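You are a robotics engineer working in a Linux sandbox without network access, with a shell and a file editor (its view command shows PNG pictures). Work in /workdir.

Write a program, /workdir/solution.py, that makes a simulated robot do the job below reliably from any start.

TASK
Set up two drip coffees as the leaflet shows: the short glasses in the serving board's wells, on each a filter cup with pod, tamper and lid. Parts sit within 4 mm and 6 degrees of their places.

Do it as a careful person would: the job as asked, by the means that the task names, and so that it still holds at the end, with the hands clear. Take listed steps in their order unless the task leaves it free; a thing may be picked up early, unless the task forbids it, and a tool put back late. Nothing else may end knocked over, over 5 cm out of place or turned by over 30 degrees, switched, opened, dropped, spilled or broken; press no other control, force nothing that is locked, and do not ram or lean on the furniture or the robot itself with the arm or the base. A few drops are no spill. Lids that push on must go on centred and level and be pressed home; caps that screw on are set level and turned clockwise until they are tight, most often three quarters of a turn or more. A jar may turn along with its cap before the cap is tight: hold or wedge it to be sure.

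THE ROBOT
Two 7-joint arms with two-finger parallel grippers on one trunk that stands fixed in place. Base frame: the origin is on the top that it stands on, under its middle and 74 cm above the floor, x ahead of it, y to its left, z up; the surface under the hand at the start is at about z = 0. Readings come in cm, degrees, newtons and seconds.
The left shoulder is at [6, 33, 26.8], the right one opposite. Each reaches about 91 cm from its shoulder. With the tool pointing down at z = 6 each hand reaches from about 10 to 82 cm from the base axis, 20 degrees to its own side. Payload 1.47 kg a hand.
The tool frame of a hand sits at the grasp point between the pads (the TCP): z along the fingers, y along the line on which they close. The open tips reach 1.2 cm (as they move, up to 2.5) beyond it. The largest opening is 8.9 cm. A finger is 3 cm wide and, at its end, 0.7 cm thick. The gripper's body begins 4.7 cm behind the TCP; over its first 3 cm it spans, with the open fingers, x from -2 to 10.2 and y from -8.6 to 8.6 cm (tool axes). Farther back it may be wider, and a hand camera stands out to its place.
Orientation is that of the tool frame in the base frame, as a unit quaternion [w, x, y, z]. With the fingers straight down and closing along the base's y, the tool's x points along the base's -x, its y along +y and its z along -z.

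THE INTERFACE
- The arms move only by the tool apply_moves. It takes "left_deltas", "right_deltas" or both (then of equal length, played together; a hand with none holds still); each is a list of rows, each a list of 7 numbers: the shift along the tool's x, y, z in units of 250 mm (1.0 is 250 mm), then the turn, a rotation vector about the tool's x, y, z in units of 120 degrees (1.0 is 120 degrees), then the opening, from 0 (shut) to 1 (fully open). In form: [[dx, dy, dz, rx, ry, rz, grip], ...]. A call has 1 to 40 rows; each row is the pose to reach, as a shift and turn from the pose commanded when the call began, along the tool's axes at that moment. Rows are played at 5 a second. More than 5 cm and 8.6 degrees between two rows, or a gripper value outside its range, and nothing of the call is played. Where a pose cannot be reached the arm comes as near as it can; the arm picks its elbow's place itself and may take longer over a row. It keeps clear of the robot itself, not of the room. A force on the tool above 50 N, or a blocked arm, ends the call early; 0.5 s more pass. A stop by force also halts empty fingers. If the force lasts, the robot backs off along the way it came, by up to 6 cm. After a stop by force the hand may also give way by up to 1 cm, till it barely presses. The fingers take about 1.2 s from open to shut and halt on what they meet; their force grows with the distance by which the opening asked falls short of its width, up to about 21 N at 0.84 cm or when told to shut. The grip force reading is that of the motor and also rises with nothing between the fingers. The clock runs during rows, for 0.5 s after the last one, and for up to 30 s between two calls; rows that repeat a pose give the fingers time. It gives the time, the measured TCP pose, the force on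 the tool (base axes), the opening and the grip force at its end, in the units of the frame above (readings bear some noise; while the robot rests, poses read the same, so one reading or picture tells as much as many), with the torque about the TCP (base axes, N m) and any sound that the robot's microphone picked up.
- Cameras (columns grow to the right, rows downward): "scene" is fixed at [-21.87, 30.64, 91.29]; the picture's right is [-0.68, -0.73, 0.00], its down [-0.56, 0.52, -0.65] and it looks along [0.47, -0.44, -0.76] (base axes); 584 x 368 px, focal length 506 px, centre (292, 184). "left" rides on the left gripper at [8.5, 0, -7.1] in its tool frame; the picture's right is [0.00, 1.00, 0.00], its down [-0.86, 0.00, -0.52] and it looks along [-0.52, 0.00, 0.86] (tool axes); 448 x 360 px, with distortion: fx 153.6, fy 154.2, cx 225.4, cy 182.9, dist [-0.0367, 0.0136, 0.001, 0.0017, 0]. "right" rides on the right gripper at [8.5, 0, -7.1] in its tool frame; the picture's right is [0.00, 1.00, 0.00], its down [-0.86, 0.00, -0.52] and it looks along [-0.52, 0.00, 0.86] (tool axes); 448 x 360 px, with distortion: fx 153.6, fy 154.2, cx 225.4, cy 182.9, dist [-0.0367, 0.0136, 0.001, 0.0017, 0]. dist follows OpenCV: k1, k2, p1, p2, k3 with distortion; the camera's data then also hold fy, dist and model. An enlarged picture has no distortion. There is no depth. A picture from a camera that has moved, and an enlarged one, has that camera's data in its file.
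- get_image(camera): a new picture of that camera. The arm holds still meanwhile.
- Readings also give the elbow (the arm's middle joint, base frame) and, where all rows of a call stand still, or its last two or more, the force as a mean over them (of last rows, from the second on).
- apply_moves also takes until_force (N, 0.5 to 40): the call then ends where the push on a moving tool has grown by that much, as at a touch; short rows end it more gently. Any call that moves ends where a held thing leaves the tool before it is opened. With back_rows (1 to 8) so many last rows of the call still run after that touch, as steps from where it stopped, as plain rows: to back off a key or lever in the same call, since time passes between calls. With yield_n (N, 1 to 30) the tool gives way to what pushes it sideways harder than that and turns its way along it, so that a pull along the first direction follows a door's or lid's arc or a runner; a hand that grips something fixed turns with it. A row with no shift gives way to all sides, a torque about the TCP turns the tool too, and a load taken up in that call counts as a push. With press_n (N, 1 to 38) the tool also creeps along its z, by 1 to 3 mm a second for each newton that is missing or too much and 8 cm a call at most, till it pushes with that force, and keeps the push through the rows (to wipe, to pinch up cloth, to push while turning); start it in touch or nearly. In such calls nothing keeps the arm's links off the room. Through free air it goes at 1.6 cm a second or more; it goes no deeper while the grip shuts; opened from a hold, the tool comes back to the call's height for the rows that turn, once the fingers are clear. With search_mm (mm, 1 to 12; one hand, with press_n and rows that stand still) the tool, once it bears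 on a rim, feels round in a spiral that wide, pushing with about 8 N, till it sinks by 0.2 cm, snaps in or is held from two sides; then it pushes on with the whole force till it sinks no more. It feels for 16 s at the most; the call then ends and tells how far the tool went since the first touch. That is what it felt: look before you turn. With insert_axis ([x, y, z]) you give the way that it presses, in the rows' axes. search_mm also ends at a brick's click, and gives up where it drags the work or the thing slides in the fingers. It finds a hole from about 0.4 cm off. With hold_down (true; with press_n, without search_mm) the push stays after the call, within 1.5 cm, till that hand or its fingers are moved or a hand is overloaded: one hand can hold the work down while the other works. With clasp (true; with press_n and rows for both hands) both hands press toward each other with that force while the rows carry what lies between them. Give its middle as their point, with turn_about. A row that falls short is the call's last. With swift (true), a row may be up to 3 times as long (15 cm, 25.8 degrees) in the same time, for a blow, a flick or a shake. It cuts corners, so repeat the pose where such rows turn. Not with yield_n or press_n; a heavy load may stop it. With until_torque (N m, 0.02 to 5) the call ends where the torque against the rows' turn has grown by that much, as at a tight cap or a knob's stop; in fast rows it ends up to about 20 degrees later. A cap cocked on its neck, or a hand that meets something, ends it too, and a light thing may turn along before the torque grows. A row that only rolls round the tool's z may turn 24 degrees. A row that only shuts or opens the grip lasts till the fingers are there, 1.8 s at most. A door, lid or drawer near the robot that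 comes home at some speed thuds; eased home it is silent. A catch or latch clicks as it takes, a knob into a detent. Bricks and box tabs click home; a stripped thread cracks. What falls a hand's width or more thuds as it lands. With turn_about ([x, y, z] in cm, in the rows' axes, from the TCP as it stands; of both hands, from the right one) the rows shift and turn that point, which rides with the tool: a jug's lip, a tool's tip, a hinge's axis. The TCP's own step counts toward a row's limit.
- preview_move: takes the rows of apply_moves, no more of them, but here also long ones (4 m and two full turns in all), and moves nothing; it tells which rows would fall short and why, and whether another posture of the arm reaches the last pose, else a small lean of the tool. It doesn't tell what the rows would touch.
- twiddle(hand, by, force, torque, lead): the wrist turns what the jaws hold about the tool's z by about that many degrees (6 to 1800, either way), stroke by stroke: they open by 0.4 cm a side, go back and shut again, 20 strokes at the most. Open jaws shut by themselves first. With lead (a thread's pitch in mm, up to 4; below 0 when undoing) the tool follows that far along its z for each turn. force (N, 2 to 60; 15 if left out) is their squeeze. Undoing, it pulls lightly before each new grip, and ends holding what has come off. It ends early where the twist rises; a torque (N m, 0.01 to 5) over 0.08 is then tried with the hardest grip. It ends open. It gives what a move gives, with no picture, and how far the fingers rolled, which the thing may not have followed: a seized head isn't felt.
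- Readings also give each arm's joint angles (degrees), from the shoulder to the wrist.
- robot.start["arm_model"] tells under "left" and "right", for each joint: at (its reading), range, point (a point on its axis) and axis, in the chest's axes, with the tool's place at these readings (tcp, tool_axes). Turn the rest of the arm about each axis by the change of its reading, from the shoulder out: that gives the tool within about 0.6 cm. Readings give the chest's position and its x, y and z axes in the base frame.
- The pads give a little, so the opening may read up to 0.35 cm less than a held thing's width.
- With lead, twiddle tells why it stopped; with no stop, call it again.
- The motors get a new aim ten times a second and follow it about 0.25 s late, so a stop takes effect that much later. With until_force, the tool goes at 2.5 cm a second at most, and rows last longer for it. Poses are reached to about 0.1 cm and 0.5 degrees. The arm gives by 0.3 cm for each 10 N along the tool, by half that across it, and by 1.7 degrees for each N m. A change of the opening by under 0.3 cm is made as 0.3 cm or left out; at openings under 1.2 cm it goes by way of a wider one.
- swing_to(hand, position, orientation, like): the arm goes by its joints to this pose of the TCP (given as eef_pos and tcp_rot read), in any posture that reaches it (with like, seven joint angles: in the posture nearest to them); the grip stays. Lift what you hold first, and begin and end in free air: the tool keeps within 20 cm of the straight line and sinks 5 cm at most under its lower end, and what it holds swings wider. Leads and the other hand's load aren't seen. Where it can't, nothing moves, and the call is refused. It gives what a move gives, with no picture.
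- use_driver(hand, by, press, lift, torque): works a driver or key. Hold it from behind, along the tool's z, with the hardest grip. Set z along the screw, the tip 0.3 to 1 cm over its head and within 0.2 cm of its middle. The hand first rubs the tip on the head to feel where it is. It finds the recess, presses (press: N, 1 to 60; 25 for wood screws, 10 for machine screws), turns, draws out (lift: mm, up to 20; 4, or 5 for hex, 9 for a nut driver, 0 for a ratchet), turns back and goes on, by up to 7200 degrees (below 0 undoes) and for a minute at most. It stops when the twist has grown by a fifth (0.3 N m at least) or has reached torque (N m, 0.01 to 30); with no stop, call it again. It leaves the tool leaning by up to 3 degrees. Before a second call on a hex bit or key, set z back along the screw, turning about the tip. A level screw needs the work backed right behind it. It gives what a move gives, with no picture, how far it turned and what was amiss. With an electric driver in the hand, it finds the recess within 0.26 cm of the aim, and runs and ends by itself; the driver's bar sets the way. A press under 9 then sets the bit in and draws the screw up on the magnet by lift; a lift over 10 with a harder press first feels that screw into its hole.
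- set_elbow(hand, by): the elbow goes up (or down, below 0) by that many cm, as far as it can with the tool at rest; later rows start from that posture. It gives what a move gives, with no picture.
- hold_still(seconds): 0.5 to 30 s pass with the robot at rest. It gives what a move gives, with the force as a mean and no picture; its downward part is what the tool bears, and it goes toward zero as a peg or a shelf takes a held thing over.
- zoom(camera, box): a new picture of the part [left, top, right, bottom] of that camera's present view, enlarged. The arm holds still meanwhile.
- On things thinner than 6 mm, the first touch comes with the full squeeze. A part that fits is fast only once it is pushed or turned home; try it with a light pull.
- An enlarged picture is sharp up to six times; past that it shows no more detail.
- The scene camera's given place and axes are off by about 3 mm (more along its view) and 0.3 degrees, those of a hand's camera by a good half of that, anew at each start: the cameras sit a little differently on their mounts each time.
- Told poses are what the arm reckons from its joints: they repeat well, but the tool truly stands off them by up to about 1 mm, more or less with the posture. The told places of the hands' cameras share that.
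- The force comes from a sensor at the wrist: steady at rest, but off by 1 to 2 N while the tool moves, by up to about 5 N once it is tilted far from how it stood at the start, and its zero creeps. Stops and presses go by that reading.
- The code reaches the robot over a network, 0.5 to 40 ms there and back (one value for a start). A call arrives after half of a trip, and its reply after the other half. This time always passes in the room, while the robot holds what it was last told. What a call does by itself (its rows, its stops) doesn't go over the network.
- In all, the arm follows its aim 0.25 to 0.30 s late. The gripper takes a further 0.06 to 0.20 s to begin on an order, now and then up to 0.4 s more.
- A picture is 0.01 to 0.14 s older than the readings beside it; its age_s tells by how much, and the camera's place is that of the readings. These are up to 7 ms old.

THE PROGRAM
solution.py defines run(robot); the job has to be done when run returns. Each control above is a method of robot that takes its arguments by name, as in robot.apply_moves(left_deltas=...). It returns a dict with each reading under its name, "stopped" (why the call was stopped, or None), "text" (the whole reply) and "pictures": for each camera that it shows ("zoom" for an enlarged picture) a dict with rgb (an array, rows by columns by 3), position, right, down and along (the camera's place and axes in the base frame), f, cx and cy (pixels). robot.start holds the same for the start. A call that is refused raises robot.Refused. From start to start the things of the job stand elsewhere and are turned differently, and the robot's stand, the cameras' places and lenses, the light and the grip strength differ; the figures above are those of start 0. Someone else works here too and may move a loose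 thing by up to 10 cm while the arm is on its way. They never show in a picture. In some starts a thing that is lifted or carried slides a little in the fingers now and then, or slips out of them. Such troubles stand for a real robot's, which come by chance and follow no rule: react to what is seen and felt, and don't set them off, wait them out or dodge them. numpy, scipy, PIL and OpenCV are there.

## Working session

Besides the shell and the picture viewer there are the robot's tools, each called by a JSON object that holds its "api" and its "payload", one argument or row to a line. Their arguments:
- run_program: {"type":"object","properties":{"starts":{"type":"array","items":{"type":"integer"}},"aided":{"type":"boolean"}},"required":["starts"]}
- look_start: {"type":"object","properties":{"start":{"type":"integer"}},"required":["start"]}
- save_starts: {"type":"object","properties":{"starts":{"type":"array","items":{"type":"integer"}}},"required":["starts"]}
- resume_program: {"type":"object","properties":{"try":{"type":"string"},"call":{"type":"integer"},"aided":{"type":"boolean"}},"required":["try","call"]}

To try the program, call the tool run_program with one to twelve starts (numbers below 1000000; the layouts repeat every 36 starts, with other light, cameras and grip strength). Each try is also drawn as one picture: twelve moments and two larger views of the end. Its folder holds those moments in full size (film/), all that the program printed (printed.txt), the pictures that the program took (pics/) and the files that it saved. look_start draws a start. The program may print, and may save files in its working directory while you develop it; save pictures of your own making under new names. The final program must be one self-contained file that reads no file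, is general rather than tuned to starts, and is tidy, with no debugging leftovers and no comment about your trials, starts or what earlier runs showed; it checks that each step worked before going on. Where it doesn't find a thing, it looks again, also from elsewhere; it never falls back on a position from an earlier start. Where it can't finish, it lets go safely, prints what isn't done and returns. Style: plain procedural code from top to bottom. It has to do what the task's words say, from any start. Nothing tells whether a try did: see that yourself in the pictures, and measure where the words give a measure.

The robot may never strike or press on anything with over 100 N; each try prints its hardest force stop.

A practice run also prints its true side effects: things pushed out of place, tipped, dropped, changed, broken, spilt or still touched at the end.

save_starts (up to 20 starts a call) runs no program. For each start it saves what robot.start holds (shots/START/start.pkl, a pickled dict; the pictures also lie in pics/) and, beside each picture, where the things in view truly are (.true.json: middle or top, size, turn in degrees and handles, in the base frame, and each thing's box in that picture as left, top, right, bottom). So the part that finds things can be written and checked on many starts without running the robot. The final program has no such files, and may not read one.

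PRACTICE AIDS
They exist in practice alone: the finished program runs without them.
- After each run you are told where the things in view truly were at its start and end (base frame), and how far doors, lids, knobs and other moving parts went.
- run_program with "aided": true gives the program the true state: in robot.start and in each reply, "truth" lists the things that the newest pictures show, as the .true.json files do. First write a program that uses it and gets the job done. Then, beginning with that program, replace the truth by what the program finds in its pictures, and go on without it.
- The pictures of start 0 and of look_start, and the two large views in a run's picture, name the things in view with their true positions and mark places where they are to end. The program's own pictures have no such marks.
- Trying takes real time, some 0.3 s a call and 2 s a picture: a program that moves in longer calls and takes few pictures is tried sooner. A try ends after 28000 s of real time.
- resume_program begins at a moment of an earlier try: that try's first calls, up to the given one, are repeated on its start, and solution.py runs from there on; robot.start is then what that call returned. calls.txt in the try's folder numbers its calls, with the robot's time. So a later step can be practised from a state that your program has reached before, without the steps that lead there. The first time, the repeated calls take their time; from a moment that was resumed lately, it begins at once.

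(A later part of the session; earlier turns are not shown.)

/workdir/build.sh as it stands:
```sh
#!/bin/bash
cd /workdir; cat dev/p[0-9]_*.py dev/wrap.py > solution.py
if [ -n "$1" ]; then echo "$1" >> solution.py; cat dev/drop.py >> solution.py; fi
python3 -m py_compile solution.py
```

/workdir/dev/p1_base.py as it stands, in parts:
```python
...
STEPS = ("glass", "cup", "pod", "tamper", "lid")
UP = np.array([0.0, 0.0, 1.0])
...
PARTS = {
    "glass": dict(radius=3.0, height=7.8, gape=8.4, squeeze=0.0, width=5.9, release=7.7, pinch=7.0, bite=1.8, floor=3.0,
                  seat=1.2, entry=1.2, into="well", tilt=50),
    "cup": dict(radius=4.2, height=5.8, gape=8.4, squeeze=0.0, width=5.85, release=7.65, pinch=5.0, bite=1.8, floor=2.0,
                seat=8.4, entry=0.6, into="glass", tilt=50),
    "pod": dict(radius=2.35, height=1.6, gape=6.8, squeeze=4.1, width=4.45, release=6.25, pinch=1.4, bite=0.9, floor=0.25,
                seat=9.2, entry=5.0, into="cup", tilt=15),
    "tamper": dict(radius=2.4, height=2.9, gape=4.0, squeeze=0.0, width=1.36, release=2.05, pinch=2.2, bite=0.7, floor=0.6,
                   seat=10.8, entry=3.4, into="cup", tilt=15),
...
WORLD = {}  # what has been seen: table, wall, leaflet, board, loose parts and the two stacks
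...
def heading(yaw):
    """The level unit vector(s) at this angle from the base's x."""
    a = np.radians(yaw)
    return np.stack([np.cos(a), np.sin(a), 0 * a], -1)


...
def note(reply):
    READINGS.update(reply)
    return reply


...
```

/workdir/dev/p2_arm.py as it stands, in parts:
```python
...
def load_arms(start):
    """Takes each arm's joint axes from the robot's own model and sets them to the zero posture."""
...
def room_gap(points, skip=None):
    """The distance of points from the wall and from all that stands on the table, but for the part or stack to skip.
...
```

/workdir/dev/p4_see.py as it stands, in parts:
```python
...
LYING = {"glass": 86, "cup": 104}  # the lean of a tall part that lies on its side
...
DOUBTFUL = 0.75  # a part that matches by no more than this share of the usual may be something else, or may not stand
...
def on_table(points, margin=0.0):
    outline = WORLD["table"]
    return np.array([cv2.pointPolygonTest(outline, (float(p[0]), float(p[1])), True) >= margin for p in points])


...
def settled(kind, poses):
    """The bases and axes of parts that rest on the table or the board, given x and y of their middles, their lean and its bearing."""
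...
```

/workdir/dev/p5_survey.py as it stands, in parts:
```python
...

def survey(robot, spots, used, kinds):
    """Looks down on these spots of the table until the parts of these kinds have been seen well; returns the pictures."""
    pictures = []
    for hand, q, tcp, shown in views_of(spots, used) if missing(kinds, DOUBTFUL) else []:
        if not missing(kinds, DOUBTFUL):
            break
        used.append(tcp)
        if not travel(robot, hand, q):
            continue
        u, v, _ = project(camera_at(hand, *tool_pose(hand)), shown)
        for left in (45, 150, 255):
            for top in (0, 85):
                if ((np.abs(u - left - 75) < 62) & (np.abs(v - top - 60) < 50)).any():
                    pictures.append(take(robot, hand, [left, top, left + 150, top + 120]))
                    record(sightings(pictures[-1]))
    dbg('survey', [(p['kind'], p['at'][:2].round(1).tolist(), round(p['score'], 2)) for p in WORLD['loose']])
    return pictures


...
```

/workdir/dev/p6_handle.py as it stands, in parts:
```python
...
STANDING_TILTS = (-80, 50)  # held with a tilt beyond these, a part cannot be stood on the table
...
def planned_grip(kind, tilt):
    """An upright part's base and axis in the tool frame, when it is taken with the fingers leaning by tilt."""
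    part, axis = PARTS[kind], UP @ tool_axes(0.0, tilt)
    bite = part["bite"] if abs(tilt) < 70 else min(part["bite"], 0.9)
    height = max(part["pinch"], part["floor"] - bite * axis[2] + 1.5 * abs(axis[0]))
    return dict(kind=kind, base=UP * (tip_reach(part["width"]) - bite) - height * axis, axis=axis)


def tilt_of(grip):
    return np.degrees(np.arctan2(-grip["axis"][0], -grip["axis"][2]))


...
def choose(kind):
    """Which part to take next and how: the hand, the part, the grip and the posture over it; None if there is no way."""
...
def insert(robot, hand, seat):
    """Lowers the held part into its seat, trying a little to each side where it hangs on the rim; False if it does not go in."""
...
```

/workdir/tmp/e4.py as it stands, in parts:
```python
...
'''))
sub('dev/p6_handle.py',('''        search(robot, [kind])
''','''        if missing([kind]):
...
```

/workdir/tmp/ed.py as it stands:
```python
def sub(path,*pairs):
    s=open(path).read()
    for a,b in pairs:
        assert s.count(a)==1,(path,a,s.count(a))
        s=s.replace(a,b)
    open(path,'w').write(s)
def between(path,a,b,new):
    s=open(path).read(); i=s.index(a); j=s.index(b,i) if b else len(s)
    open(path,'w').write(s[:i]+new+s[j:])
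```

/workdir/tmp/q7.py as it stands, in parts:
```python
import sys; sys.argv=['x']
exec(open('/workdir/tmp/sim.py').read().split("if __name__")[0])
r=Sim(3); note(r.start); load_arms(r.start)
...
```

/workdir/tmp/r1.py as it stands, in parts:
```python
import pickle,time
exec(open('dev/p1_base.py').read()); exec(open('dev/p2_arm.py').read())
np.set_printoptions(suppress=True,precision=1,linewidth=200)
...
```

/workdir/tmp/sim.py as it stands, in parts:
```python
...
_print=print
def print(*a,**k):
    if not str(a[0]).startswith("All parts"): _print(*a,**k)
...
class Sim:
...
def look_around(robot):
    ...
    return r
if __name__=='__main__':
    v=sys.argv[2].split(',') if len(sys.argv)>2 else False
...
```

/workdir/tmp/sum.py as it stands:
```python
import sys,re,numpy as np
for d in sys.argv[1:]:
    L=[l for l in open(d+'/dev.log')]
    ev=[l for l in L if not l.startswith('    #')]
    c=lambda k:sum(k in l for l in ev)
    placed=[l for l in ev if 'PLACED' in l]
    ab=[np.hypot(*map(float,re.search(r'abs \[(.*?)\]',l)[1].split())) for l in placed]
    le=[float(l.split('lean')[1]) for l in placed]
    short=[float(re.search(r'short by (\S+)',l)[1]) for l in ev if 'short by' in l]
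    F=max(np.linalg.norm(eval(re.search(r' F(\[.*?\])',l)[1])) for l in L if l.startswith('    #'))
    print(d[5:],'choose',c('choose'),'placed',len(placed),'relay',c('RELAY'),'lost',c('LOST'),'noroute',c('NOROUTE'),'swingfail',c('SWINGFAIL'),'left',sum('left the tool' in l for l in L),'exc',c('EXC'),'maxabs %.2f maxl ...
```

```bash
cd /workdir; python3 tmp/sum.py runs/021*; python3 tmp/fin.py runs/021*; grep -h NUDGE runs/021*/dev.log
```

```text
021_start55 choose 11 placed 10 relay 1 lost 0 noroute 0 swingfail 0 left 0 exc 0 maxabs 0.17 maxlean 2.6 short -0.11..0.37 F 3 real time 417.11 cpu 25.66
021_start58 choose 10 placed 10 relay 0 lost 0 noroute 0 swingfail 0 left 0 exc 0 maxabs 0.20 maxlean 3.1 short -0.18..0.03 F 3 real time 407.21 cpu 24.50
021_start62 choose 11 placed 10 relay 1 lost 0 noroute 0 swingfail 0 left 0 exc 0 maxabs 0.18 maxlean 2.9 short -0.19..0.05 F 2 real time 427.35 cpu 24.58
021_start63 choose 10 placed 10 relay 0 lost 0 noroute 0 swingfail 0 left 0 exc 0 maxabs 0.17 maxlean 2.4 short -0.18..0.06 F 2 real time 422.34 cpu 23.45
021_start64 choose 10 placed 10 relay 0 lost 0 noroute 0 swingfail 0 left 0 exc 0 maxabs 0.11 maxlean 3.3 short -0.14..0.03 F 2 real time 399.42 cpu 24.71
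021_start65 choose 10 placed 10 relay 0 lost 0 noroute 0 swingfail 0 left 0 exc 0 maxabs 0.19 maxlean 2.1 short -0.10..0.59 F 2 real time 433.48 cpu 27.21
021_start66 choose 11 placed 10 relay 1 lost 0 noroute 0 swingfail 0 left 0 exc 0 maxabs 0.19 maxlean 2.8 short -0.16..0.07 F 2 real time 418.33 cpu 24.91
021_start67 choose 4 placed 1 relay 0 lost 1 noroute 4 swingfail 0 left 1 exc 0 maxabs 0.03 maxlean 0.2 short -0.11..-0.11 F 2 real time 205.86 cpu 34.35
021_start68 choose 12 placed 10 relay 1 lost 0 noroute 0 swingfail 0 left 0 exc 0 maxabs 0.15 maxlean 1.9 short -0.11..0.15 F 2 real time 423.28 cpu 27.06
021_start69 choose 10 placed 10 relay 0 lost 0 noroute 0 swingfail 0 left 0 exc 0 maxabs 0.18 maxlean 2.7 short -0.12..0.06 F 2 real time 451.80 cpu 25.44
021_start70 choose 11 placed 10 relay 0 lost 1 noroute 0 swingfail 1 left 1 exc 0 maxabs 0.17 maxlean 1.8 short -0.22..0.06 F 2 real time 404.61 cpu 26.25
021_start71 choose 11 placed 10 relay 0 lost 0 noroute 0 swingfail 0 left 0 exc 0 maxabs 0.18 maxlean 3.1 short -0.13..0.05 F 2 real time 412.28 cpu 27.10
runs/021_start55 pod 1 abs [-0.1   0.29] rel [-0.1  0.1] tilt 0 dz 0.0
runs/021_start55 tamper 1 abs [-0.1   0.29] rel [-0.1  0.1] tilt 0 dz 0.0
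runs/021_start65 pod -1 abs [-0.1  0.3] rel [-0.1  0.2] tilt 0 dz 0.0
runs/021_start66 pod -1 abs [0.01 0.17] rel [0.1 0.3] tilt 0 dz 0.0
glass 23 abs pct50/90/max [0.1  0.16 0.2 ] rel [0.1  0.16 0.2 ] tilt 0.0 dz 0.0 0.0
cup 22 abs pct50/90/max [0.12 0.21 0.22] rel [0.1  0.22 0.22] tilt 0.0 dz 0.0 0.0
pod 22 abs pct50/90/max [0.15 0.22 0.32] rel [0.14 0.22 0.32] tilt 0.0 dz 0.0 0.0
tamper 22 abs pct50/90/max [0.15 0.25 0.31] rel [0.1  0.14 0.22] tilt 0.0 dz 0.0 0.0
lid 22 abs pct50/90/max [0.14 0.19 0.22] rel [0.1  0.14 0.14] tilt 0.0 dz 0.0 0.0
[ 213.2] NUDGE cup [0.09 0.16] leeway 0.16 lean 0.09
[ 213.6] NUDGE cup [-0.08  0.15] leeway 0.13 lean 0.06
[ 199.1] NUDGE cup [-0.1   0.15] leeway 0.12 lean 0.47
[  95.9] NUDGE glass [-0.14 -0.1 ] leeway 0.16 lean 0.67
[ 300.3] NUDGE tamper [0.1  0.22] leeway 0.16 lean 2.03
[ 310.6] NUDGE tamper [0.11 0.19] leeway 0.16 lean 1.91
[ 319.4] NUDGE tamper [0.16 0.17] leeway 0.16 lean 1.95
```

```bash
cd /workdir && grep -n 'LOST' runs/021_start67/dev.log; awk '/LOST/{f=1} f||/choose/' runs/021_start67/dev.log | cut -c1-220 | head -70; grep -B4 'LOST' runs/021_start67/dev.log | cut -c1-200
```

```text
65:[  91.6] LOST glass [79.13  0.6  15.51] False
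[  33.5] choose glass 1.01 right [39.32 12.18  0.  ] 0 [ 54.  21.   0. 101.  -0.  59.   1.]
[  48.8] choose glass 1.20 right [45.01 19.43  0.  ] 0 [53. 40.  0. 70. -0. 70.  1.]
[  79.9] choose glass 6.49 right [79.37  0.9   0.  ] -24 [25. 64. -0. 37. -1. 55.  3.]
[  91.6] LOST glass [79.13  0.6  15.51] False
[  91.6]    TRUTH scene [('glass', [72.7, 7.1, 2.8], 86)]
[  91.6]    TRUTH right [('glass', [72.7, 7.1, 2.8], 86)]
    #80 apply r [79.14, 0.6, 15.51] q[26, 63, -1, 40, 0, 53, 3] F[1.0, -0.4, 0.1] op8.45 0.0N  
    #81 apply r [79.14, 0.6, 15.51] q[26, 63, -1, 40, 0, 53, 3] F[1.0, -0.5, 0.0] op8.45 0.0N  
    #82 swing r [50.89, 15.38, 30.44] q[48, 28, -1, 69, 0, 70, 1] F[0.3, -0.2, -0.4] op8.45 0.0N  
    #83 swing r [21.14, 8.4, 38.02] q[67, -7, 3, 99, 0, 87, 0] F[-0.2, -0.2, -0.1] op8.45 0.1N  
    #84 swing l [48.78, 44.28, 40.52] q[-15, -10, 0, 100, 0, 84, 1] F[0.3, 0.1, 0.2] op8.89 0.0N  
    #85 swing l [69.03, 21.81, 32.92] q[10, 24, 1, 73, 0, 72, 0] F[0.1, -0.1, 0.3] op8.89 0.1N  
[ 103.4] survey [('cup', [64.5, 43.7], 1.03), ('pod', [42.4, 38.3], 1.07), ('lid', [49.1, 27.7], 1.05), ('cup', [27.1, 15.4], 1.1), ('tamper', [28.4, -5.4], 1.03), ('tamper', [91.3, 17.3], 1.05), ('pod', [58.1, 31.3], 1.
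    #90 swing l [48.68, 44.45, 40.48] q[-14, -11, -1, 101, 0, 84, 0] F[0.2, -0.2, 0.2] op8.89 0.1N  
    #91 swing l [24.34, 48.42, 37.93] q[-39, -45, -1, 129, 0, 96, 1] F[-0.2, 0.0, 0.2] op8.89 0.0N  
    #92 swing r [55.18, 8.06, 32.91] q[40, 24, -1, 72, 1, 72, 0] F[0.6, -0.5, -0.6] op8.45 0.0N  
[ 108.6] survey [('cup', [64.5, 43.7], 1.03), ('pod', [42.4, 38.3], 1.07), ('lid', [49.1, 27.7], 1.05), ('cup', [27.1, 15.4], 1.1), ('tamper', [28.4, -5.4], 1.03), ('tamper', [91.3, 17.3], 1.05), ('pod', [57.2, 31.7], 1.
    #97 swing r [43.37, 11.48, 32.92] q[46, 10, 4, 91, -1, 67, 1] F[0.3, 0.1, 0.0] op8.45 0.1N  
    #104 swing r [21.09, 8.32, 37.98] q[68, -7, 2, 100, 0, 87, 0] F[-0.2, 0.1, -0.1] op8.45 0.1N  
    #105 swing l [63.91, 33.06, 32.98] q[-4, 10, 4, 91, -1, 67, 1] F[0.2, -0.1, 0.3] op8.89 0.0N  
[ 116.0] NOROUTE left [-4. 10.  4. 91. -1. 67.  1.] [100. -72.   0. 150.   0.  90.   0.] [8.31 2.12]
[ 116.0] NOROUTE left [-4. 10.  4. 91. -1. 67.  1.] [100. -10.   0. 114.  -0.  64.   0.] [8.31 1.57]
    #111 swing l [42.85, 2.27, 33.01] q[38, -9, 2, 114, 0, 64, 0] F[0.4, 0.1, 0.2] op8.89 0.1N  
    #116 swing l [42.27, 32.97, 36.8] q[-1, -27, 1, 121, 0, 80, 0] F[0.1, -0.1, 0.1] op8.89 0.1N  
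    #117 swing l [24.4, 48.44, 37.99] q[-39, -44, -1, 128, -1, 96, 0] F[0.1, -0.2, 0.1] op8.89 0.1N  
    #118 swing r [27.94, 27.08, 33.08] q[67, 24, 4, 73, -2, 72, 1] F[0.1, 0.1, 0.1] op8.45 0.2N  
    #124 swing r [61.48, -1.17, 33.11] q[30, 24, 0, 72, 0, 72, 0] F[0.3, -0.1, -0.3] op8.45 0.1N  
    #129 swing r [25.92, 21.49, 33.05] q[68, 10, 3, 91, -1, 67, 0] F[0.2, 0.2, -0.1] op8.45 0.2N  
[ 136.4] survey [('lid', [49.1, 27.7], 1.05), ('cup', [64.5, 43.6], 1.03), ('tamper', [91.1, 17.2], 1.06), ('tamper', [28.5, -5.4], 1.03), ('pod', [42.4, 38.0], 1.07), ('pod', [57.5, 31.4], 1.08), ('lid', [62.8, -0.5], 1
[ 136.4] FALLEN glass 25 0.61 [ 72.9   7.2  86.1 124.2] 0.44 [ 49.6  26.8  28.  236.8] 0.40 [ 72.8   7.1  71.7 126. ] 0.40 [ 47.6  25.9  16.9 -18.1]
[ 136.4] choose glass inf
    #132 swing r [21.11, 8.34, 38.02] q[66, -7, 4, 99, 0, 87, -1] F[-0.3, 0.3, -0.5] op8.45 0.1N  
    #133 swing l [24.44, 48.43, 37.99] q[-38, -44, -1, 128, -1, 96, 1] F[0.2, -0.2, 0.0] op8.89 0.0N  
    #134 swing r [21.05, 8.3, 38.01] q[66, -7, 4, 99, 0, 88, 0] F[0.0, -0.1, -0.5] op8.45 0.1N  
[ 151.3] END [('glass', [72.7, 7.1, 2.8], 86)]
[ 151.3] real time 205.86 cpu 34.35
[  85.0]   see glass pick pic 35 moved [0.04 0.09 0.18] lean 0.09 match 0.64 err [0.08, -0.14, 0.18]t0
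    #74 apply r [79.03, 0.62, 7.23] q[26, 67, -2, 47, 0, 42, 3] F[0.3, -0.1, 0.0] op8.4 0.1N  
    #75 apply r [79.03, 0.63, 7.25] q[26, 67, -2, 47, 0, 42, 3] F[0.5, 0.0, 0.2] op5.83 27.1N  
    #76 apply r [79.13, 0.6, 15.51] q[26, 63, -1, 40, 0, 53, 3] F[0.9, -0.5, -0.2] op0.0 7.9N stopped in row 7 (right hand): the held thing left the tool; the commanded pose is now the 
[  91.6] LOST glass [79.13  0.6  15.51] False
```

```bash
cd /workdir && f=$(grep -l 'NUDGE tamper' runs/021*/dev.log); echo $f; grep -B22 -A14 -m1 'NUDGE tamper' $f | cut -c1-170
```

```text
runs/021_start69/dev.log
    #214 swing r [19.38, -44.41, 9.92] q[-39, -42, -1, 173, -1, 61, -2] F[0.2, -0.3, 0.1] op4.0 0.1N  
    #216 apply r [19.27, -44.4, 6.66] q[-39, -36, -1, 176, -2, 52, -1] F[0.3, -0.4, 0.2] op4.0 0.2N  
[ 274.7]   see tamper pick pic 73 moved [ 0.14 -0.11  0.38] lean 0.36 match 0.76 err [0.31, -0.13, 0.33]t0
    #218 apply r [19.4, -44.57, 3.92] q[-39, -27, -1, 177, -2, 42, -1] F[0.3, -0.1, 0.2] op4.0 0.1N  
    #219 apply r [19.4, -44.57, 3.92] q[-39, -27, -1, 177, -2, 42, -1] F[0.2, -0.1, 0.2] op1.37 27.6N  
    #220 apply r [19.38, -44.56, 9.99] q[-39, -42, -1, 172, -2, 61, -2] F[0.0, -0.1, -0.2] op1.37 28.0N  
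[ 279.4]   see tamper check_grip pic 74 moved [-0.04  0.09  0.34] lean 1.03 match 0.59 err [0.26, -0.17, 0.32]t0
[ 279.4]    grip [ 0.3  -0.05  3.63] tilt 12.00
    #222 swing r [25.63, -34.45, 18.45] q[-3, -45, 0, 159, -1, 78, -3] F[0.5, 0.0, -0.1] op1.37 27.6N  
    #223 swing r [23.44, -21.9, 21.32] q[32, -44, 1, 154, 0, 82, -5] F[0.2, 0.1, -0.1] op1.37 27.6N  
[ 282.6]   see cup set_in pic 75 moved [-0.24  0.05  0.38] lean 0.35 match 0.76 err [0.22, 0.24, 0.38]t0
    #225 apply r [29.85, -16.87, 21.75] q[32, -25, 2, 141, 0, 76, -4] F[0.3, 0.1, -0.4] op1.37 27.6N  
    #226 apply r [29.8, -16.77, 18.95] q[32, -23, 3, 145, 0, 71, -4] F[0.2, 0.0, 0.2] op1.37 28.1N  
[ 285.7]   see tamper check_grip pic 76 moved [ 0.01 -0.01  0.04] lean 1.42 match 0.60 err [0.25, 0.19, 0.32]t0
[ 285.7]    grip [ 0.3  -0.04  3.6 ] tilt 12.00
    #228 apply r [29.86, -16.87, 18.95] q[32, -23, 2, 144, 1, 71, -4] F[0.2, 0.2, -0.1] op1.37 28.1N  
    #229 apply r [29.84, -16.76, 14.71] q[32, -20, 3, 149, 0, 63, -3] F[0.0, -0.3, 1.3] op1.37 27.8N stopped in row 40 (right hand): the force on the tool changed by as m
[ 295.1]    lowered, short by -0.05 off [0.01 0.04]
    #230 apply r [29.83, -16.77, 14.72] q[32, -20, 3, 149, 0, 63, -3] F[-0.1, -0.7, 0.7] op1.87 0.1N  
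    #231 apply r [29.77, -16.79, 21.75] q[31, -25, 3, 141, 0, 76, -4] F[0.4, -0.2, -0.4] op2.03 0.1N  
    #232 apply r [23.52, -21.89, 21.25] q[31, -44, 2, 154, 0, 82, -5] F[0.6, 0.4, 0.1] op2.03 0.0N  
[ 300.3]   see tamper look_into_stack pic 77 moved [0.1  0.22 0.08] lean 2.03 match 0.74 err [0.29, 0.25, 0.41]t0
[ 300.3] NUDGE tamper [0.1  0.22] leeway 0.16 lean 2.03
    #234 apply r [29.94, -16.57, 21.34] q[31, -24, 4, 141, 1, 75, -4] F[0.3, 0.1, 0.3] op2.03 0.1N  
    #235 apply r [30.08, -16.6, 15.8] q[30, -20, 4, 147, 1, 65, -4] F[-0.3, -0.2, 1.0] op2.0 0.0N stopped in row 17 (right hand): the force on the tool changed by as much
    #236 apply r [29.97, -16.67, 15.8] q[30, -20, 4, 148, 1, 65, -4] F[-0.2, -0.1, 0.3] op2.0 0.2N  
    #237 apply r [30.02, -16.6, 21.31] q[30, -24, 4, 141, 1, 75, -4] F[0.1, 0.0, -0.1] op2.03 0.1N  
    #238 apply r [23.39, -21.94, 21.27] q[30, -44, 3, 154, 1, 82, -6] F[0.4, 0.3, 0.1] op2.03 0.0N  
[ 310.6]   see tamper look_into_stack pic 78 moved [0.11 0.19 0.05] lean 1.91 match 0.74 err [0.29, 0.22, 0.37]t0
[ 310.6] NUDGE tamper [0.11 0.19] leeway 0.16 lean 1.91
    #240 apply r [30.07, -16.49, 21.32] q[30, -24, 4, 141, 1, 75, -4] F[0.4, 0.4, -0.1] op2.03 0.0N  
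    #241 apply r [30.01, -16.7, 15.78] q[30, -20, 5, 147, 1, 65, -4] F[-0.1, -0.2, 0.9] op2.0 0.1N stopped in row 17 (right hand): the force on the tool changed by as muc
    #242 apply r [30.02, -16.7, 15.78] q[30, -20, 5, 147, 1, 65, -4] F[-0.1, -0.3, 0.6] op2.0 0.1N  
    #243 apply r [30.0, -16.65, 21.32] q[30, -24, 5, 141, 1, 75, -4] F[0.1, -0.1, -0.2] op2.03 0.1N  
    #244 apply r [23.4, -21.94, 21.33] q[30, -44, 3, 154, 1, 82, -6] F[-0.1, 0.1, 0.0] op2.03 0.1N  
[ 319.4]   see tamper look_into_stack pic 79 moved [0.16 0.17 0.09] lean 1.95 match 0.75 err [0.25, 0.2, 0.41]t0
[ 319.4] NUDGE tamper [0.16 0.17] leeway 0.16 lean 1.95
```

```bash
cd /workdir && python3 - <<'EOF'
import sys; sys.path.insert(0,'tmp')
from ed import *
sub('dev/p6_handle.py',('''    bite = part["bite"] if abs(tilt) < 70 else min(part["bite"], 0.9)
    height = max(part["pinch"], part["floor"] - bite * axis[2] + 1.5 * abs(axis[0]))
''','''    bite = part["bite"] if abs(tilt) < 70 else min(part["bite"], 0.9)
    pinch = part["pinch"] if STANDING_TILTS[0] < tilt < STANDING_TILTS[1] else min(part["pinch"], 4.4)
    height = max(pinch, part["floor"] - bite * axis[2] + 1.5 * abs(axis[0]))
'''))
sub('dev/p1_base.py',('release=2.05, pinch=2.2,','release=1.8, pinch=2.4,'))
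EOF
./build.sh; cat tmp/sim.py | head -60; ls tmp
```

```text
import glob,pickle,time,sys,os
os.environ['OMP_NUM_THREADS']='1'; os.environ['OPENBLAS_NUM_THREADS']='1'
for f in sorted(glob.glob('/workdir/dev/p[0-9]_*.py')): exec(compile(open(f).read(),f,'exec'))
np.set_printoptions(suppress=True,precision=1,linewidth=200)
allt=pickle.load(open('/workdir/tmp/allt.pkl','rb'))
KIND={'short glass':'glass','filter cup':'cup','coffee pod':'pod','coffee tamper':'tamper','filter lid':'lid'}
LOG=[]
_print=print
def print(*a,**k):
    if not str(a[0]).startswith("All parts"): _print(*a,**k)
def dbg(*a): LOG.append(' '.join(f'{x:.2f}' if isinstance(x,float) else str(x) for x in a))
class SPY:
    dump=judge=mark=staticmethod(lambda *a:None)
class Sim:
    class Refused(Exception): pass
    def __init__(s,n):
        s.start=pickle.load(open(f'/workdir/shots/{n%36}/start.pkl','rb')); s.n=n; s.swings=0; s.short=0; s.own=9; s.qs=[]
        s.parts=[dict(kind=KIND[t['name']],at=np.array([*t['centre'][:2],0.])) for t in allt[n%36] if t['name'] in KIND]; s.held={}
        if n>=36:
            r=np.random.default_rng(n)
            for p in r.choice(s.parts,3):
                p['shift']=heading(r.uniform(0,360))*r.uniform(4,10)
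    def reply(s,h,q,**k):
        p,R=forward(h,q)[:2]; x,y,z,w=Rotation.from_matrix(R[0]).as_quat()
        if h in s.held: s.held[h][0]['at']=p[0]+R[0]@s.held[h][1]
        s.qs.append((h,q))
        return {h+'_eef_pos':p[0],h+'_tcp_rot':[w,x,y,z],h+'_joint angles':q,'stopped':None,**k}
    def swing_to(s,hand,position,orientation,like): s.swings+=1; return s.reply(hand,np.array(like))
    def apply_moves(s,until_force=None,**k):
        (name,rows),=k.items(); h=name[:-7]; p,R=tool_pose(h); q=posture(h)
        for r in rows[::3]+rows[-1:]:
            goal=p+R@np.array(r[:3])*25
            if until_force and h in s.held and s.held[h][0]['kind']!='pod': goal=goal+UP*0.4*(r is rows[-1])
            q,ok=solve(h,q,goal,R@Rotation.from_rotvec(np.array(r[3:6])*120,degrees=True).as_matrix()); q=q[0]
            if not ok[0]: s.short+=1
        w=r[6]*8.87; p,R=(x[0] for x in forward(h,q)[:2]); F=0
        if h in s.held and w>PARTS[s.held[h][0]['kind']]['width']:
            part=s.held.pop(h)[0]; part['at'][2]=PARTS[part['kind']]['seat'] if part['at'][2]>.8 else 0
        elif h not in s.held:
            for part in s.parts:
                if w<PARTS[part['kind']]['width'] and np.linalg.norm(part['at']+UP*PARTS[part['kind']]['height']-p)<3.5 and ARMS[h]['load'] and ARMS[h]['load']['kind']==part['kind']: s.held[h]=(part,(part['at']-p)@R)
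        if h in s.held: w=PARTS[s.held[h][0]['kind']]['width']; F=20
        return s.reply(h,q,**{h+'_opening':w,h+'_finger_force':F})
def look_around(robot):
    T=allt[robot.n%36]
    for t in T:
        at=np.array([*t['centre'][:2],0])
        if 'board' in t['name']: WORLD['board']=dict(at=at,yaw=t['yaw'])
        elif 'leaflet' in t['name']: WORLD['leaflet']=dict(at=at-9.65*heading(t['yaw']+90),yaw=t['yaw']+90)
    f=f'/workdir/tmp/world/{robot.n%36}.pkl'
    if os.path.exists(f):
        W=pickle.load(open(f,'rb')); WORLD.update(wall=W['wall'],table=W['table'])
    else:
        L=WORLD['leaflet']; d=heading(L['yaw'])
        WORLD['wall']=dict(at=d*max(L['at']@d+26,*(ARMS[h]['point'][0]@d+11 for h in HANDS)),yaw=L['yaw'])
        pts=[p['at'][:2]+9*heading(a)[:2] for p in robot.parts for a in range(0,360,45)]+[ARMS[h]['point'][0][:2] for h in HANDS]
        WORLD['table']=cv2.convexHull(np.array(pts,np.float32))
    for hand in HANDS:
        tcp=tool_pose(hand)[0]; move(robot,hand,tcp+UP*max(34-tcp[2],0)); q=posture(hand); swing(robot,hand,np.array([*q[:6],-70*np.sign(q[6])])); ARMS[hand]['rest']=posture(hand)
    for hand in HANDS:
a.txt
abs.py
allt.pkl
b.txt
c1.py
c2.py
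c3.py
cal.py
carve.py
cases.pkl
cases2.pkl
d1.py
d2.py
d3.py
d4.py
d5.py
d6.py
dist.py
drops.py
e1.py
e2.py
e3.py
e4.py
e5.py
ed.py
err.py
ev.sh
exp_release.py
f0.py
f1.py
f2.py
f3.py
fin.py
k1.py
k2.py
layouts.png
m.png
mont.py
newfall.py
off.py
ov.py
pod.py
q1.py
q2.py
q3.py
q4.py
q5.py
q6.py
q7.py
q8.py
q9.py
r1.py
ray.py
reach.py
rect.py
ringfit.py
ringopt.py
rings.py
scenes0.png
scenes1.png
sim.py
sol_v1.py
solution_018.py
sum.py
t1.py
track.py
v1.png
v1.py
world
```

```bash
cd /workdir && sed -n 60,100p tmp/sim.py; cat > tmp/lying.py <<'EOF'
src=open('/workdir/tmp/sim.py').read(); exec(src[:src.index('def survey') if 'def survey' in src else src.index('if __name__')])
import multiprocessing,collections
def case(a):
    n,seed,kind=a; robot=Sim(n); r=np.random.default_rng(seed*100+n)
    note(robot.start); load_arms(robot.start)
    WORLD.update(table=None, wall=None, leaflet=None, board=None, lost=None, loose=[], stacks=[dict(parts=[], offset=np.zeros(3)) for _ in range(2)])
    look_around(robot)
    mine=[p for p in robot.parts if p['kind']==kind][seed%2]
    WORLD['loose']=[dict(p,axis=UP,score=1.0) for p in robot.parts if STEPS.index(p['kind'])>STEPS.index(kind)]
    for st in WORLD['stacks']: st['parts']=list(STEPS[:STEPS.index(kind)])
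    WORLD['stacks'][0]['parts'].append(kind)
    for _ in range(200):
        b=r.uniform(0,360); xy=mine['at']+heading(b)*r.uniform(4,10)
        pose=np.array([[*xy[:2],LYING[kind],b+r.normal()*25]])
        (base,),(axis,)=settled(kind,pose)
        pts=np.array([base+axis*h for h in np.linspace(0.5,PARTS[kind]['height']-0.5,5)])
        WORLD['loose'].append(None); WORLD['loose'].pop()
        if base[2]<4.3 and on_table(pts,2).all() and room_gap(pts*[1,1,0]+UP*1.0,dict(kind=1)).min()>PARTS[kind]['radius']*0.85: break
    else: return n,seed,None
    part=dict(kind=kind,at=base,axis=axis,score=DOUBTFUL); WORLD['loose'].append(part)
    c=choose(kind)
    return n,seed,(int(round(tilt_of(c[2]))) if c else 'inf'),(base+axis*3.9).round(1),round(float(pose[0,3]%360)),round(float(room_gap(pts*[1,1,0]+UP,part).min()),1)
if __name__=='__main__':
    with multiprocessing.Pool(2) as pool: R=pool.map(case,[(n,s,sys.argv[1]) for n in range(36) for s in range(int(sys.argv[2]))])
    _print(collections.Counter(r[2] for r in R))
    for r in R:
        if r[2]=='inf': _print(r)
EOF
time python3 tmp/lying.py glass 4
```

```text
    for hand in HANDS:
        park(robot,hand)
    return True
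def take(robot,hand,box=None): return dict(robot=robot,hand=hand)
def take_of(robot,hand,point,size):
    for p in robot.parts:
        if 'shift' in p and apart(p['at'],point)<2:
            to=p['at']+p.pop('shift'); me=[x for x in WORLD['loose'] if apart(x['at'],p['at'])<1]
            if room_gap(to[None]+UP,me[0] if me else p)[0]>PARTS[p['kind']]['radius']+2 and on_table([to],5)[0] and min(apart(to,ARMS[h]['point'][0]) for h in HANDS)<86 and min(apart(to,x) for x in [np.zeros(3)]+[ARMS[h]['point'][0] for h in HANDS])>11: p['at']=to
    return dict(robot=robot,hand=hand)
def sightings(pic):
    cam=camera_at(pic['hand'],*tool_pose(pic['hand']))
    return [dict(kind=p['kind'],at=p['at'].copy(),axis=UP,score=1.) for p in pic['robot'].parts if p['at'][2]<.1 and project(cam,p['at'])[2] and lean_of(unit(cam['position']-p['at']))<48]
def fallen(*a): return None
def inspect(robot,hand,kind,base,axis=UP,*a,**k):
    if kind=='well': return base,UP
    p=min((p for p in robot.parts if p['kind']==kind),key=lambda p:np.linalg.norm(p['at']-base))
    return (p['at'].copy(),axis) if np.linalg.norm(p['at']-base)<1.5 else None
def one(n,verbose=False):
    LOG.clear(); t=time.time(); r=Sim(n)
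    try: run(r)
    except Exception as e:
        import traceback; dbg('EXC',traceback.format_exc()[-300:])
    done=sum(len(s['parts']) for s in WORLD['stacks'])
    costs=[float(l.split()[2]) for l in LOG if l.startswith('choose')]
    print(n,'done',done,'swings',r.swings,'short',r.short,'relays',sum(l.startswith('RELAY') for l in LOG),'noroute',sum(l.startswith('NOROUTE') for l in LOG),'costs',np.round(costs).astype(int).tolist() if np.isfinite(costs).all() else costs,'t%.0f'%(time.time()-t),flush=True)
    if verbose: print('\n'.join(l[:220] for l in LOG if l.split()[0] in verbose))
    return r
if __name__=='__main__':
    v=sys.argv[2].split(',') if len(sys.argv)>2 else False
    for n in eval(sys.argv[1]): one(n,v)
Counter({46: 32, -75: 22, 24: 19, 'inf': 16, 86: 13, 104: 13, -86: 12, -65: 5, 125: 3, 12: 3, -104: 3, -125: 2, 65: 1})
(0, 0, 'inf', array([ 8.9, -3. ,  2.7]), 245, 9.6)
(0, 2, 'inf', array([ 7.8, -5.1,  2.7]), 220, 8.5)
(3, 0, 'inf', array([  9.2, -12. ,   2.7]), 204, 7.7)
(6, 0, 'inf', array([10.2,  2.8,  2.7]), 130, 16.0)
(8, 2, 'inf', array([87.4,  9.1,  2.7]), 309, 11.2)
(9, 1, 'inf', array([  5.1, -12.1,   2.7]), 196, 11.6)
(10, 2, 'inf', array([36.9,  8.6,  2.7]), 274, 3.4)
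(12, 2, 'inf', array([11.7, -8.4,  2.7]), 236, 12.7)
(14, 1, 'inf', array([44.3, 13.9,  2.7]), 42, 3.6)
(16, 2, 'inf', array([64.6,  4.9,  2.7]), 2, 2.7)
(17, 2, 'inf', array([ 18.7, -12.9,   2.7]), 276, 4.1)
(19, 2, 'inf', array([80.1,  0.2,  2.7]), 270, 5.1)
(31, 3, 'inf', array([35.7, 17. ,  2.7]), 123, 4.2)
(33, 0, 'inf', array([ 12.3, -27.2,   2.7]), 174, 8.6)
(33, 2, 'inf', array([ 14.7, -28. ,   2.7]), 184, 8.1)
(34, 0, 'inf', array([10.1, -3.8,  2.7]), 252, 7.2)
real	0m58.597s
user	1m50.288s
sys	0m0.875s
```

```bash
cd /workdir && cat > tmp/final.py <<'EOF'
import glob,re
s=''.join(open(f).read() for f in sorted(glob.glob('/workdir/dev/p[0-9]_*.py')))
s=''.join(l for l in s.splitlines(True) if not re.match(r'\s*(dbg\(|SPY\.)',l))
open('/workdir/tmp/final_solution.py','w').write(s)
compile(s,'final','exec')
for i,l in enumerate(s.splitlines(),1):
    if len(l)>120: print(i,len(l),l)
print(len(s.splitlines()),'lines')
EOF
python3 tmp/final.py; python3 -m pyflakes tmp/final_solution.py 2>&1 | head
```

```text
28 122     "pod": dict(radius=2.35, height=1.6, gape=6.8, squeeze=4.1, width=4.45, release=6.25, pinch=1.4, bite=0.9, floor=0.25,
30 122     "tamper": dict(radius=2.4, height=2.9, gape=4.0, squeeze=0.0, width=1.36, release=1.8, pinch=2.4, bite=0.7, floor=0.6,
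32 121     "lid": dict(radius=3.1, height=3.0, gape=4.2, squeeze=0.0, width=1.56, release=3.35, pinch=2.4, bite=0.7, floor=1.35,
138 122                                 limits=np.array(model["range"]).T, opening=FULL_OPENING, load=None, out=False, shunned=[],
172 121         step = np.degrees(jac @ np.linalg.solve(jac.transpose(0, 2, 1) @ jac + 0.5 * np.eye(6), miss[..., None]))[..., 0]
266 126         gaps.append(outside(np.maximum(face, z - LEAFLET_TOP), back - LEAFLET_DEPTH, np.abs(side) - LEAFLET_HALF_WIDTH) - 0.8)
311 127         strain = (np.abs(q[:, 2]) + np.abs(q[:, 4])) / 30 + np.maximum(45 - q[:, 3], 0) / 12 + np.maximum(q[:, 3] - 172, 0) / 3
317 123     """Goes straight to a pose; with feel, a push of that many newtons ends it. Returns why it stopped early, if it did."""
326 127     rows = [[*(shift * k / count / 25).tolist(), *(turn * k / count / 120).tolist(), float(grip)] for k in range(1, count + 1)]
480 121 # For each part, the usual match of its rings, and the colours on it and round it: (colour, radius, height, least share).
526 122     box = np.clip([0, 0, columns, rows] if box is None else box, [0, 0, 40, 40], [columns - 40, rows - 40, columns, rows])
578 125     found = [climb(lambda t: score(t, 0.5) + score(t, 1.5), poses[k], (1.5, 1.5, 4), 6, 200) for k in np.argsort(-rough)[:3]]
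647 123     flat = cv2.remap(source, u.astype(np.float32), v.astype(np.float32), cv2.INTER_LINEAR, borderMode=cv2.BORDER_REPLICATE)
652 124     """Places where an upright thing of this kind, standing at this height, matches the edges: (score, base), best first."""
667 133         total = total + cv2.warpAffine(match, aligned, match.shape[::-1], flags=cv2.INTER_LINEAR | cv2.WARP_INVERSE_MAP) / len(rings)
670 135     found = [(float(total[v, u]), np.array([*(eye[:2] + (low + step * np.array([u, v])) * top), height])) for v, u in zip(row, column)]
686 121             if whole and score > 0.62 * usual and all(share(picture, c, at, r, z) >= least for c, r, z, least in probes):
697 127     """Adds to a picture what belongs to nothing known: its edges, sharp and softened, and where it is paler than the table."""
709 128     usual_light, usual_green = (np.median(layer[picture["green"]]) if picture["green"].any() else 0 for layer in (light, green))
717 124     """For poses of a part: how well they fit a picture's strange edges and pale patches, and how much of the part shows."""
730 125     inner = np.hstack([circle(base, axis, r - 0.4, z, 4)[0] for r, z in zip(radius, height)] + [flanks(-0.15), flanks(-0.4)])
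739 134     """The bases and axes of parts that rest on the table or the board, given x and y of their middles, their lean and its bearing."""
749 121     """The part of this kind, however it lies or leans, that best explains what is strange in the pictures; else None."""
759 133     odd = [cv2.GaussianBlur(np.abs(p["soft"]) + np.maximum(p["pale"], 0), (0, 0), 1.5 * p["f"] / p["position"][2]) for p in pictures]
763 143     rests = [(lean, 360 * k / count) for lean, count in ((0, 1), (18, 6), (36, 10), (68, 20), (LYING.get(kind, 52), 30)) for k in range(count)]
778 125     """Fits a thing's rings to the picture's edges, given its likely base and axis and their leeway: base, axis and match."""
786 122         points, along = np.concatenate([circle(0.0, unit(axis + x[3:] @ across), r, z, 60) for r, z in rings], 1) @ squash
809 137         edges = cv2.remap(field.view("2f4").reshape(*field.shape, 2), spots.view("2f4").reshape(*spots.shape, 2), None, cv2.INTER_LINEAR)
869 121         if on_table([part["at"]], -2)[0] and all(p["score"] < part["score"] for p in clash if p["kind"] != part["kind"]):
888 129     """Enters a part that has fallen over in the list of loose parts, if the pictures show one; surplus sightings are dropped."""
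913 122                 views.append((hand, q, tcp, cost, seen & steep & (np.abs(u - camera["cx"]) < 150) & (v > 22) & (v < 185)))
943 122     """Looks down on these spots of the table until the parts of these kinds have been seen well; returns the pictures."""
961 130     """Looks for missing parts: first round where one was lost, then all over the table, and last for one that has fallen over."""
1015 122     usable = (axes[:, 2, 2] < -0.2) & (np.abs(axes[:, 2, 1]) < 0.15) & (low[:, 2] > tips_below(axes, part["width"]) + 0.1)
1020 147     path = [low + UP * lift + heading(YAWS[usable]) * aside, low + UP * lift, low + UP * (part["entry"] if aside and part["into"] == "cup" else 0)]
1045 121     """Which part to take next and how: the hand, the part, the grip and the posture over it; None if there is no way."""
1052 132             ways = [(*approach(hand, grip, part["at"], part, axis=part["axis"]), part) for part in loose(kind)[:len(lacking(kind))]]
1077 129     seen = inspect(robot, hand, kind, base, axis, 0.35, 3.5, squash) or inspect(robot, hand, kind, base, axis, 0.9, 14.0, squash)
1093 128     """Whether the empty hand can go straight on to this pose nearby without touching anything but the part or stack to skip."""
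1098 128     """From just above a part, goes down round it and closes; with no hold, goes back up to the height top and returns False."""
1122 125     part = next((p for p in loose(kind) if apart(p["at"], planned["at"]) < 1.5 and p["axis"] @ planned["axis"] > 0.96), None)
1129 122     move(robot, hand, low * [1, 1, 0] + UP * (max(tallest(), bulk(part)[2]) + 1 + tips_below(axes, gape)), axes, step=1.5)
1151 124     """Lowers the held part toward a place, and beyond it, until it bears; returns how far short of the place it stopped."""
1158 129     """Lowers the held part into its seat, trying a little to each side where it hangs on the rim; False if it does not go in."""
1211 138     holder = inspect(robot, hand, part["into"], under, tilt=1.0) or inspect(robot, hand, part["into"], under, shift=(1, 1, 0.3), tilt=1.0)
1237 124         cup = centre(robot, hand, stack, cup_grip, axes, view, holder, cup_goal, 0.26 - min(np.linalg.norm(span), 0.34) / 2)
1242 137         print(f"Not done well: a {kind} sits {np.linalg.norm(offset):.1f} cm off its place and leans by {lean_of(seen[1]):.0f} degrees.")
1331 lines
python3.13: No module named pyflakes
```

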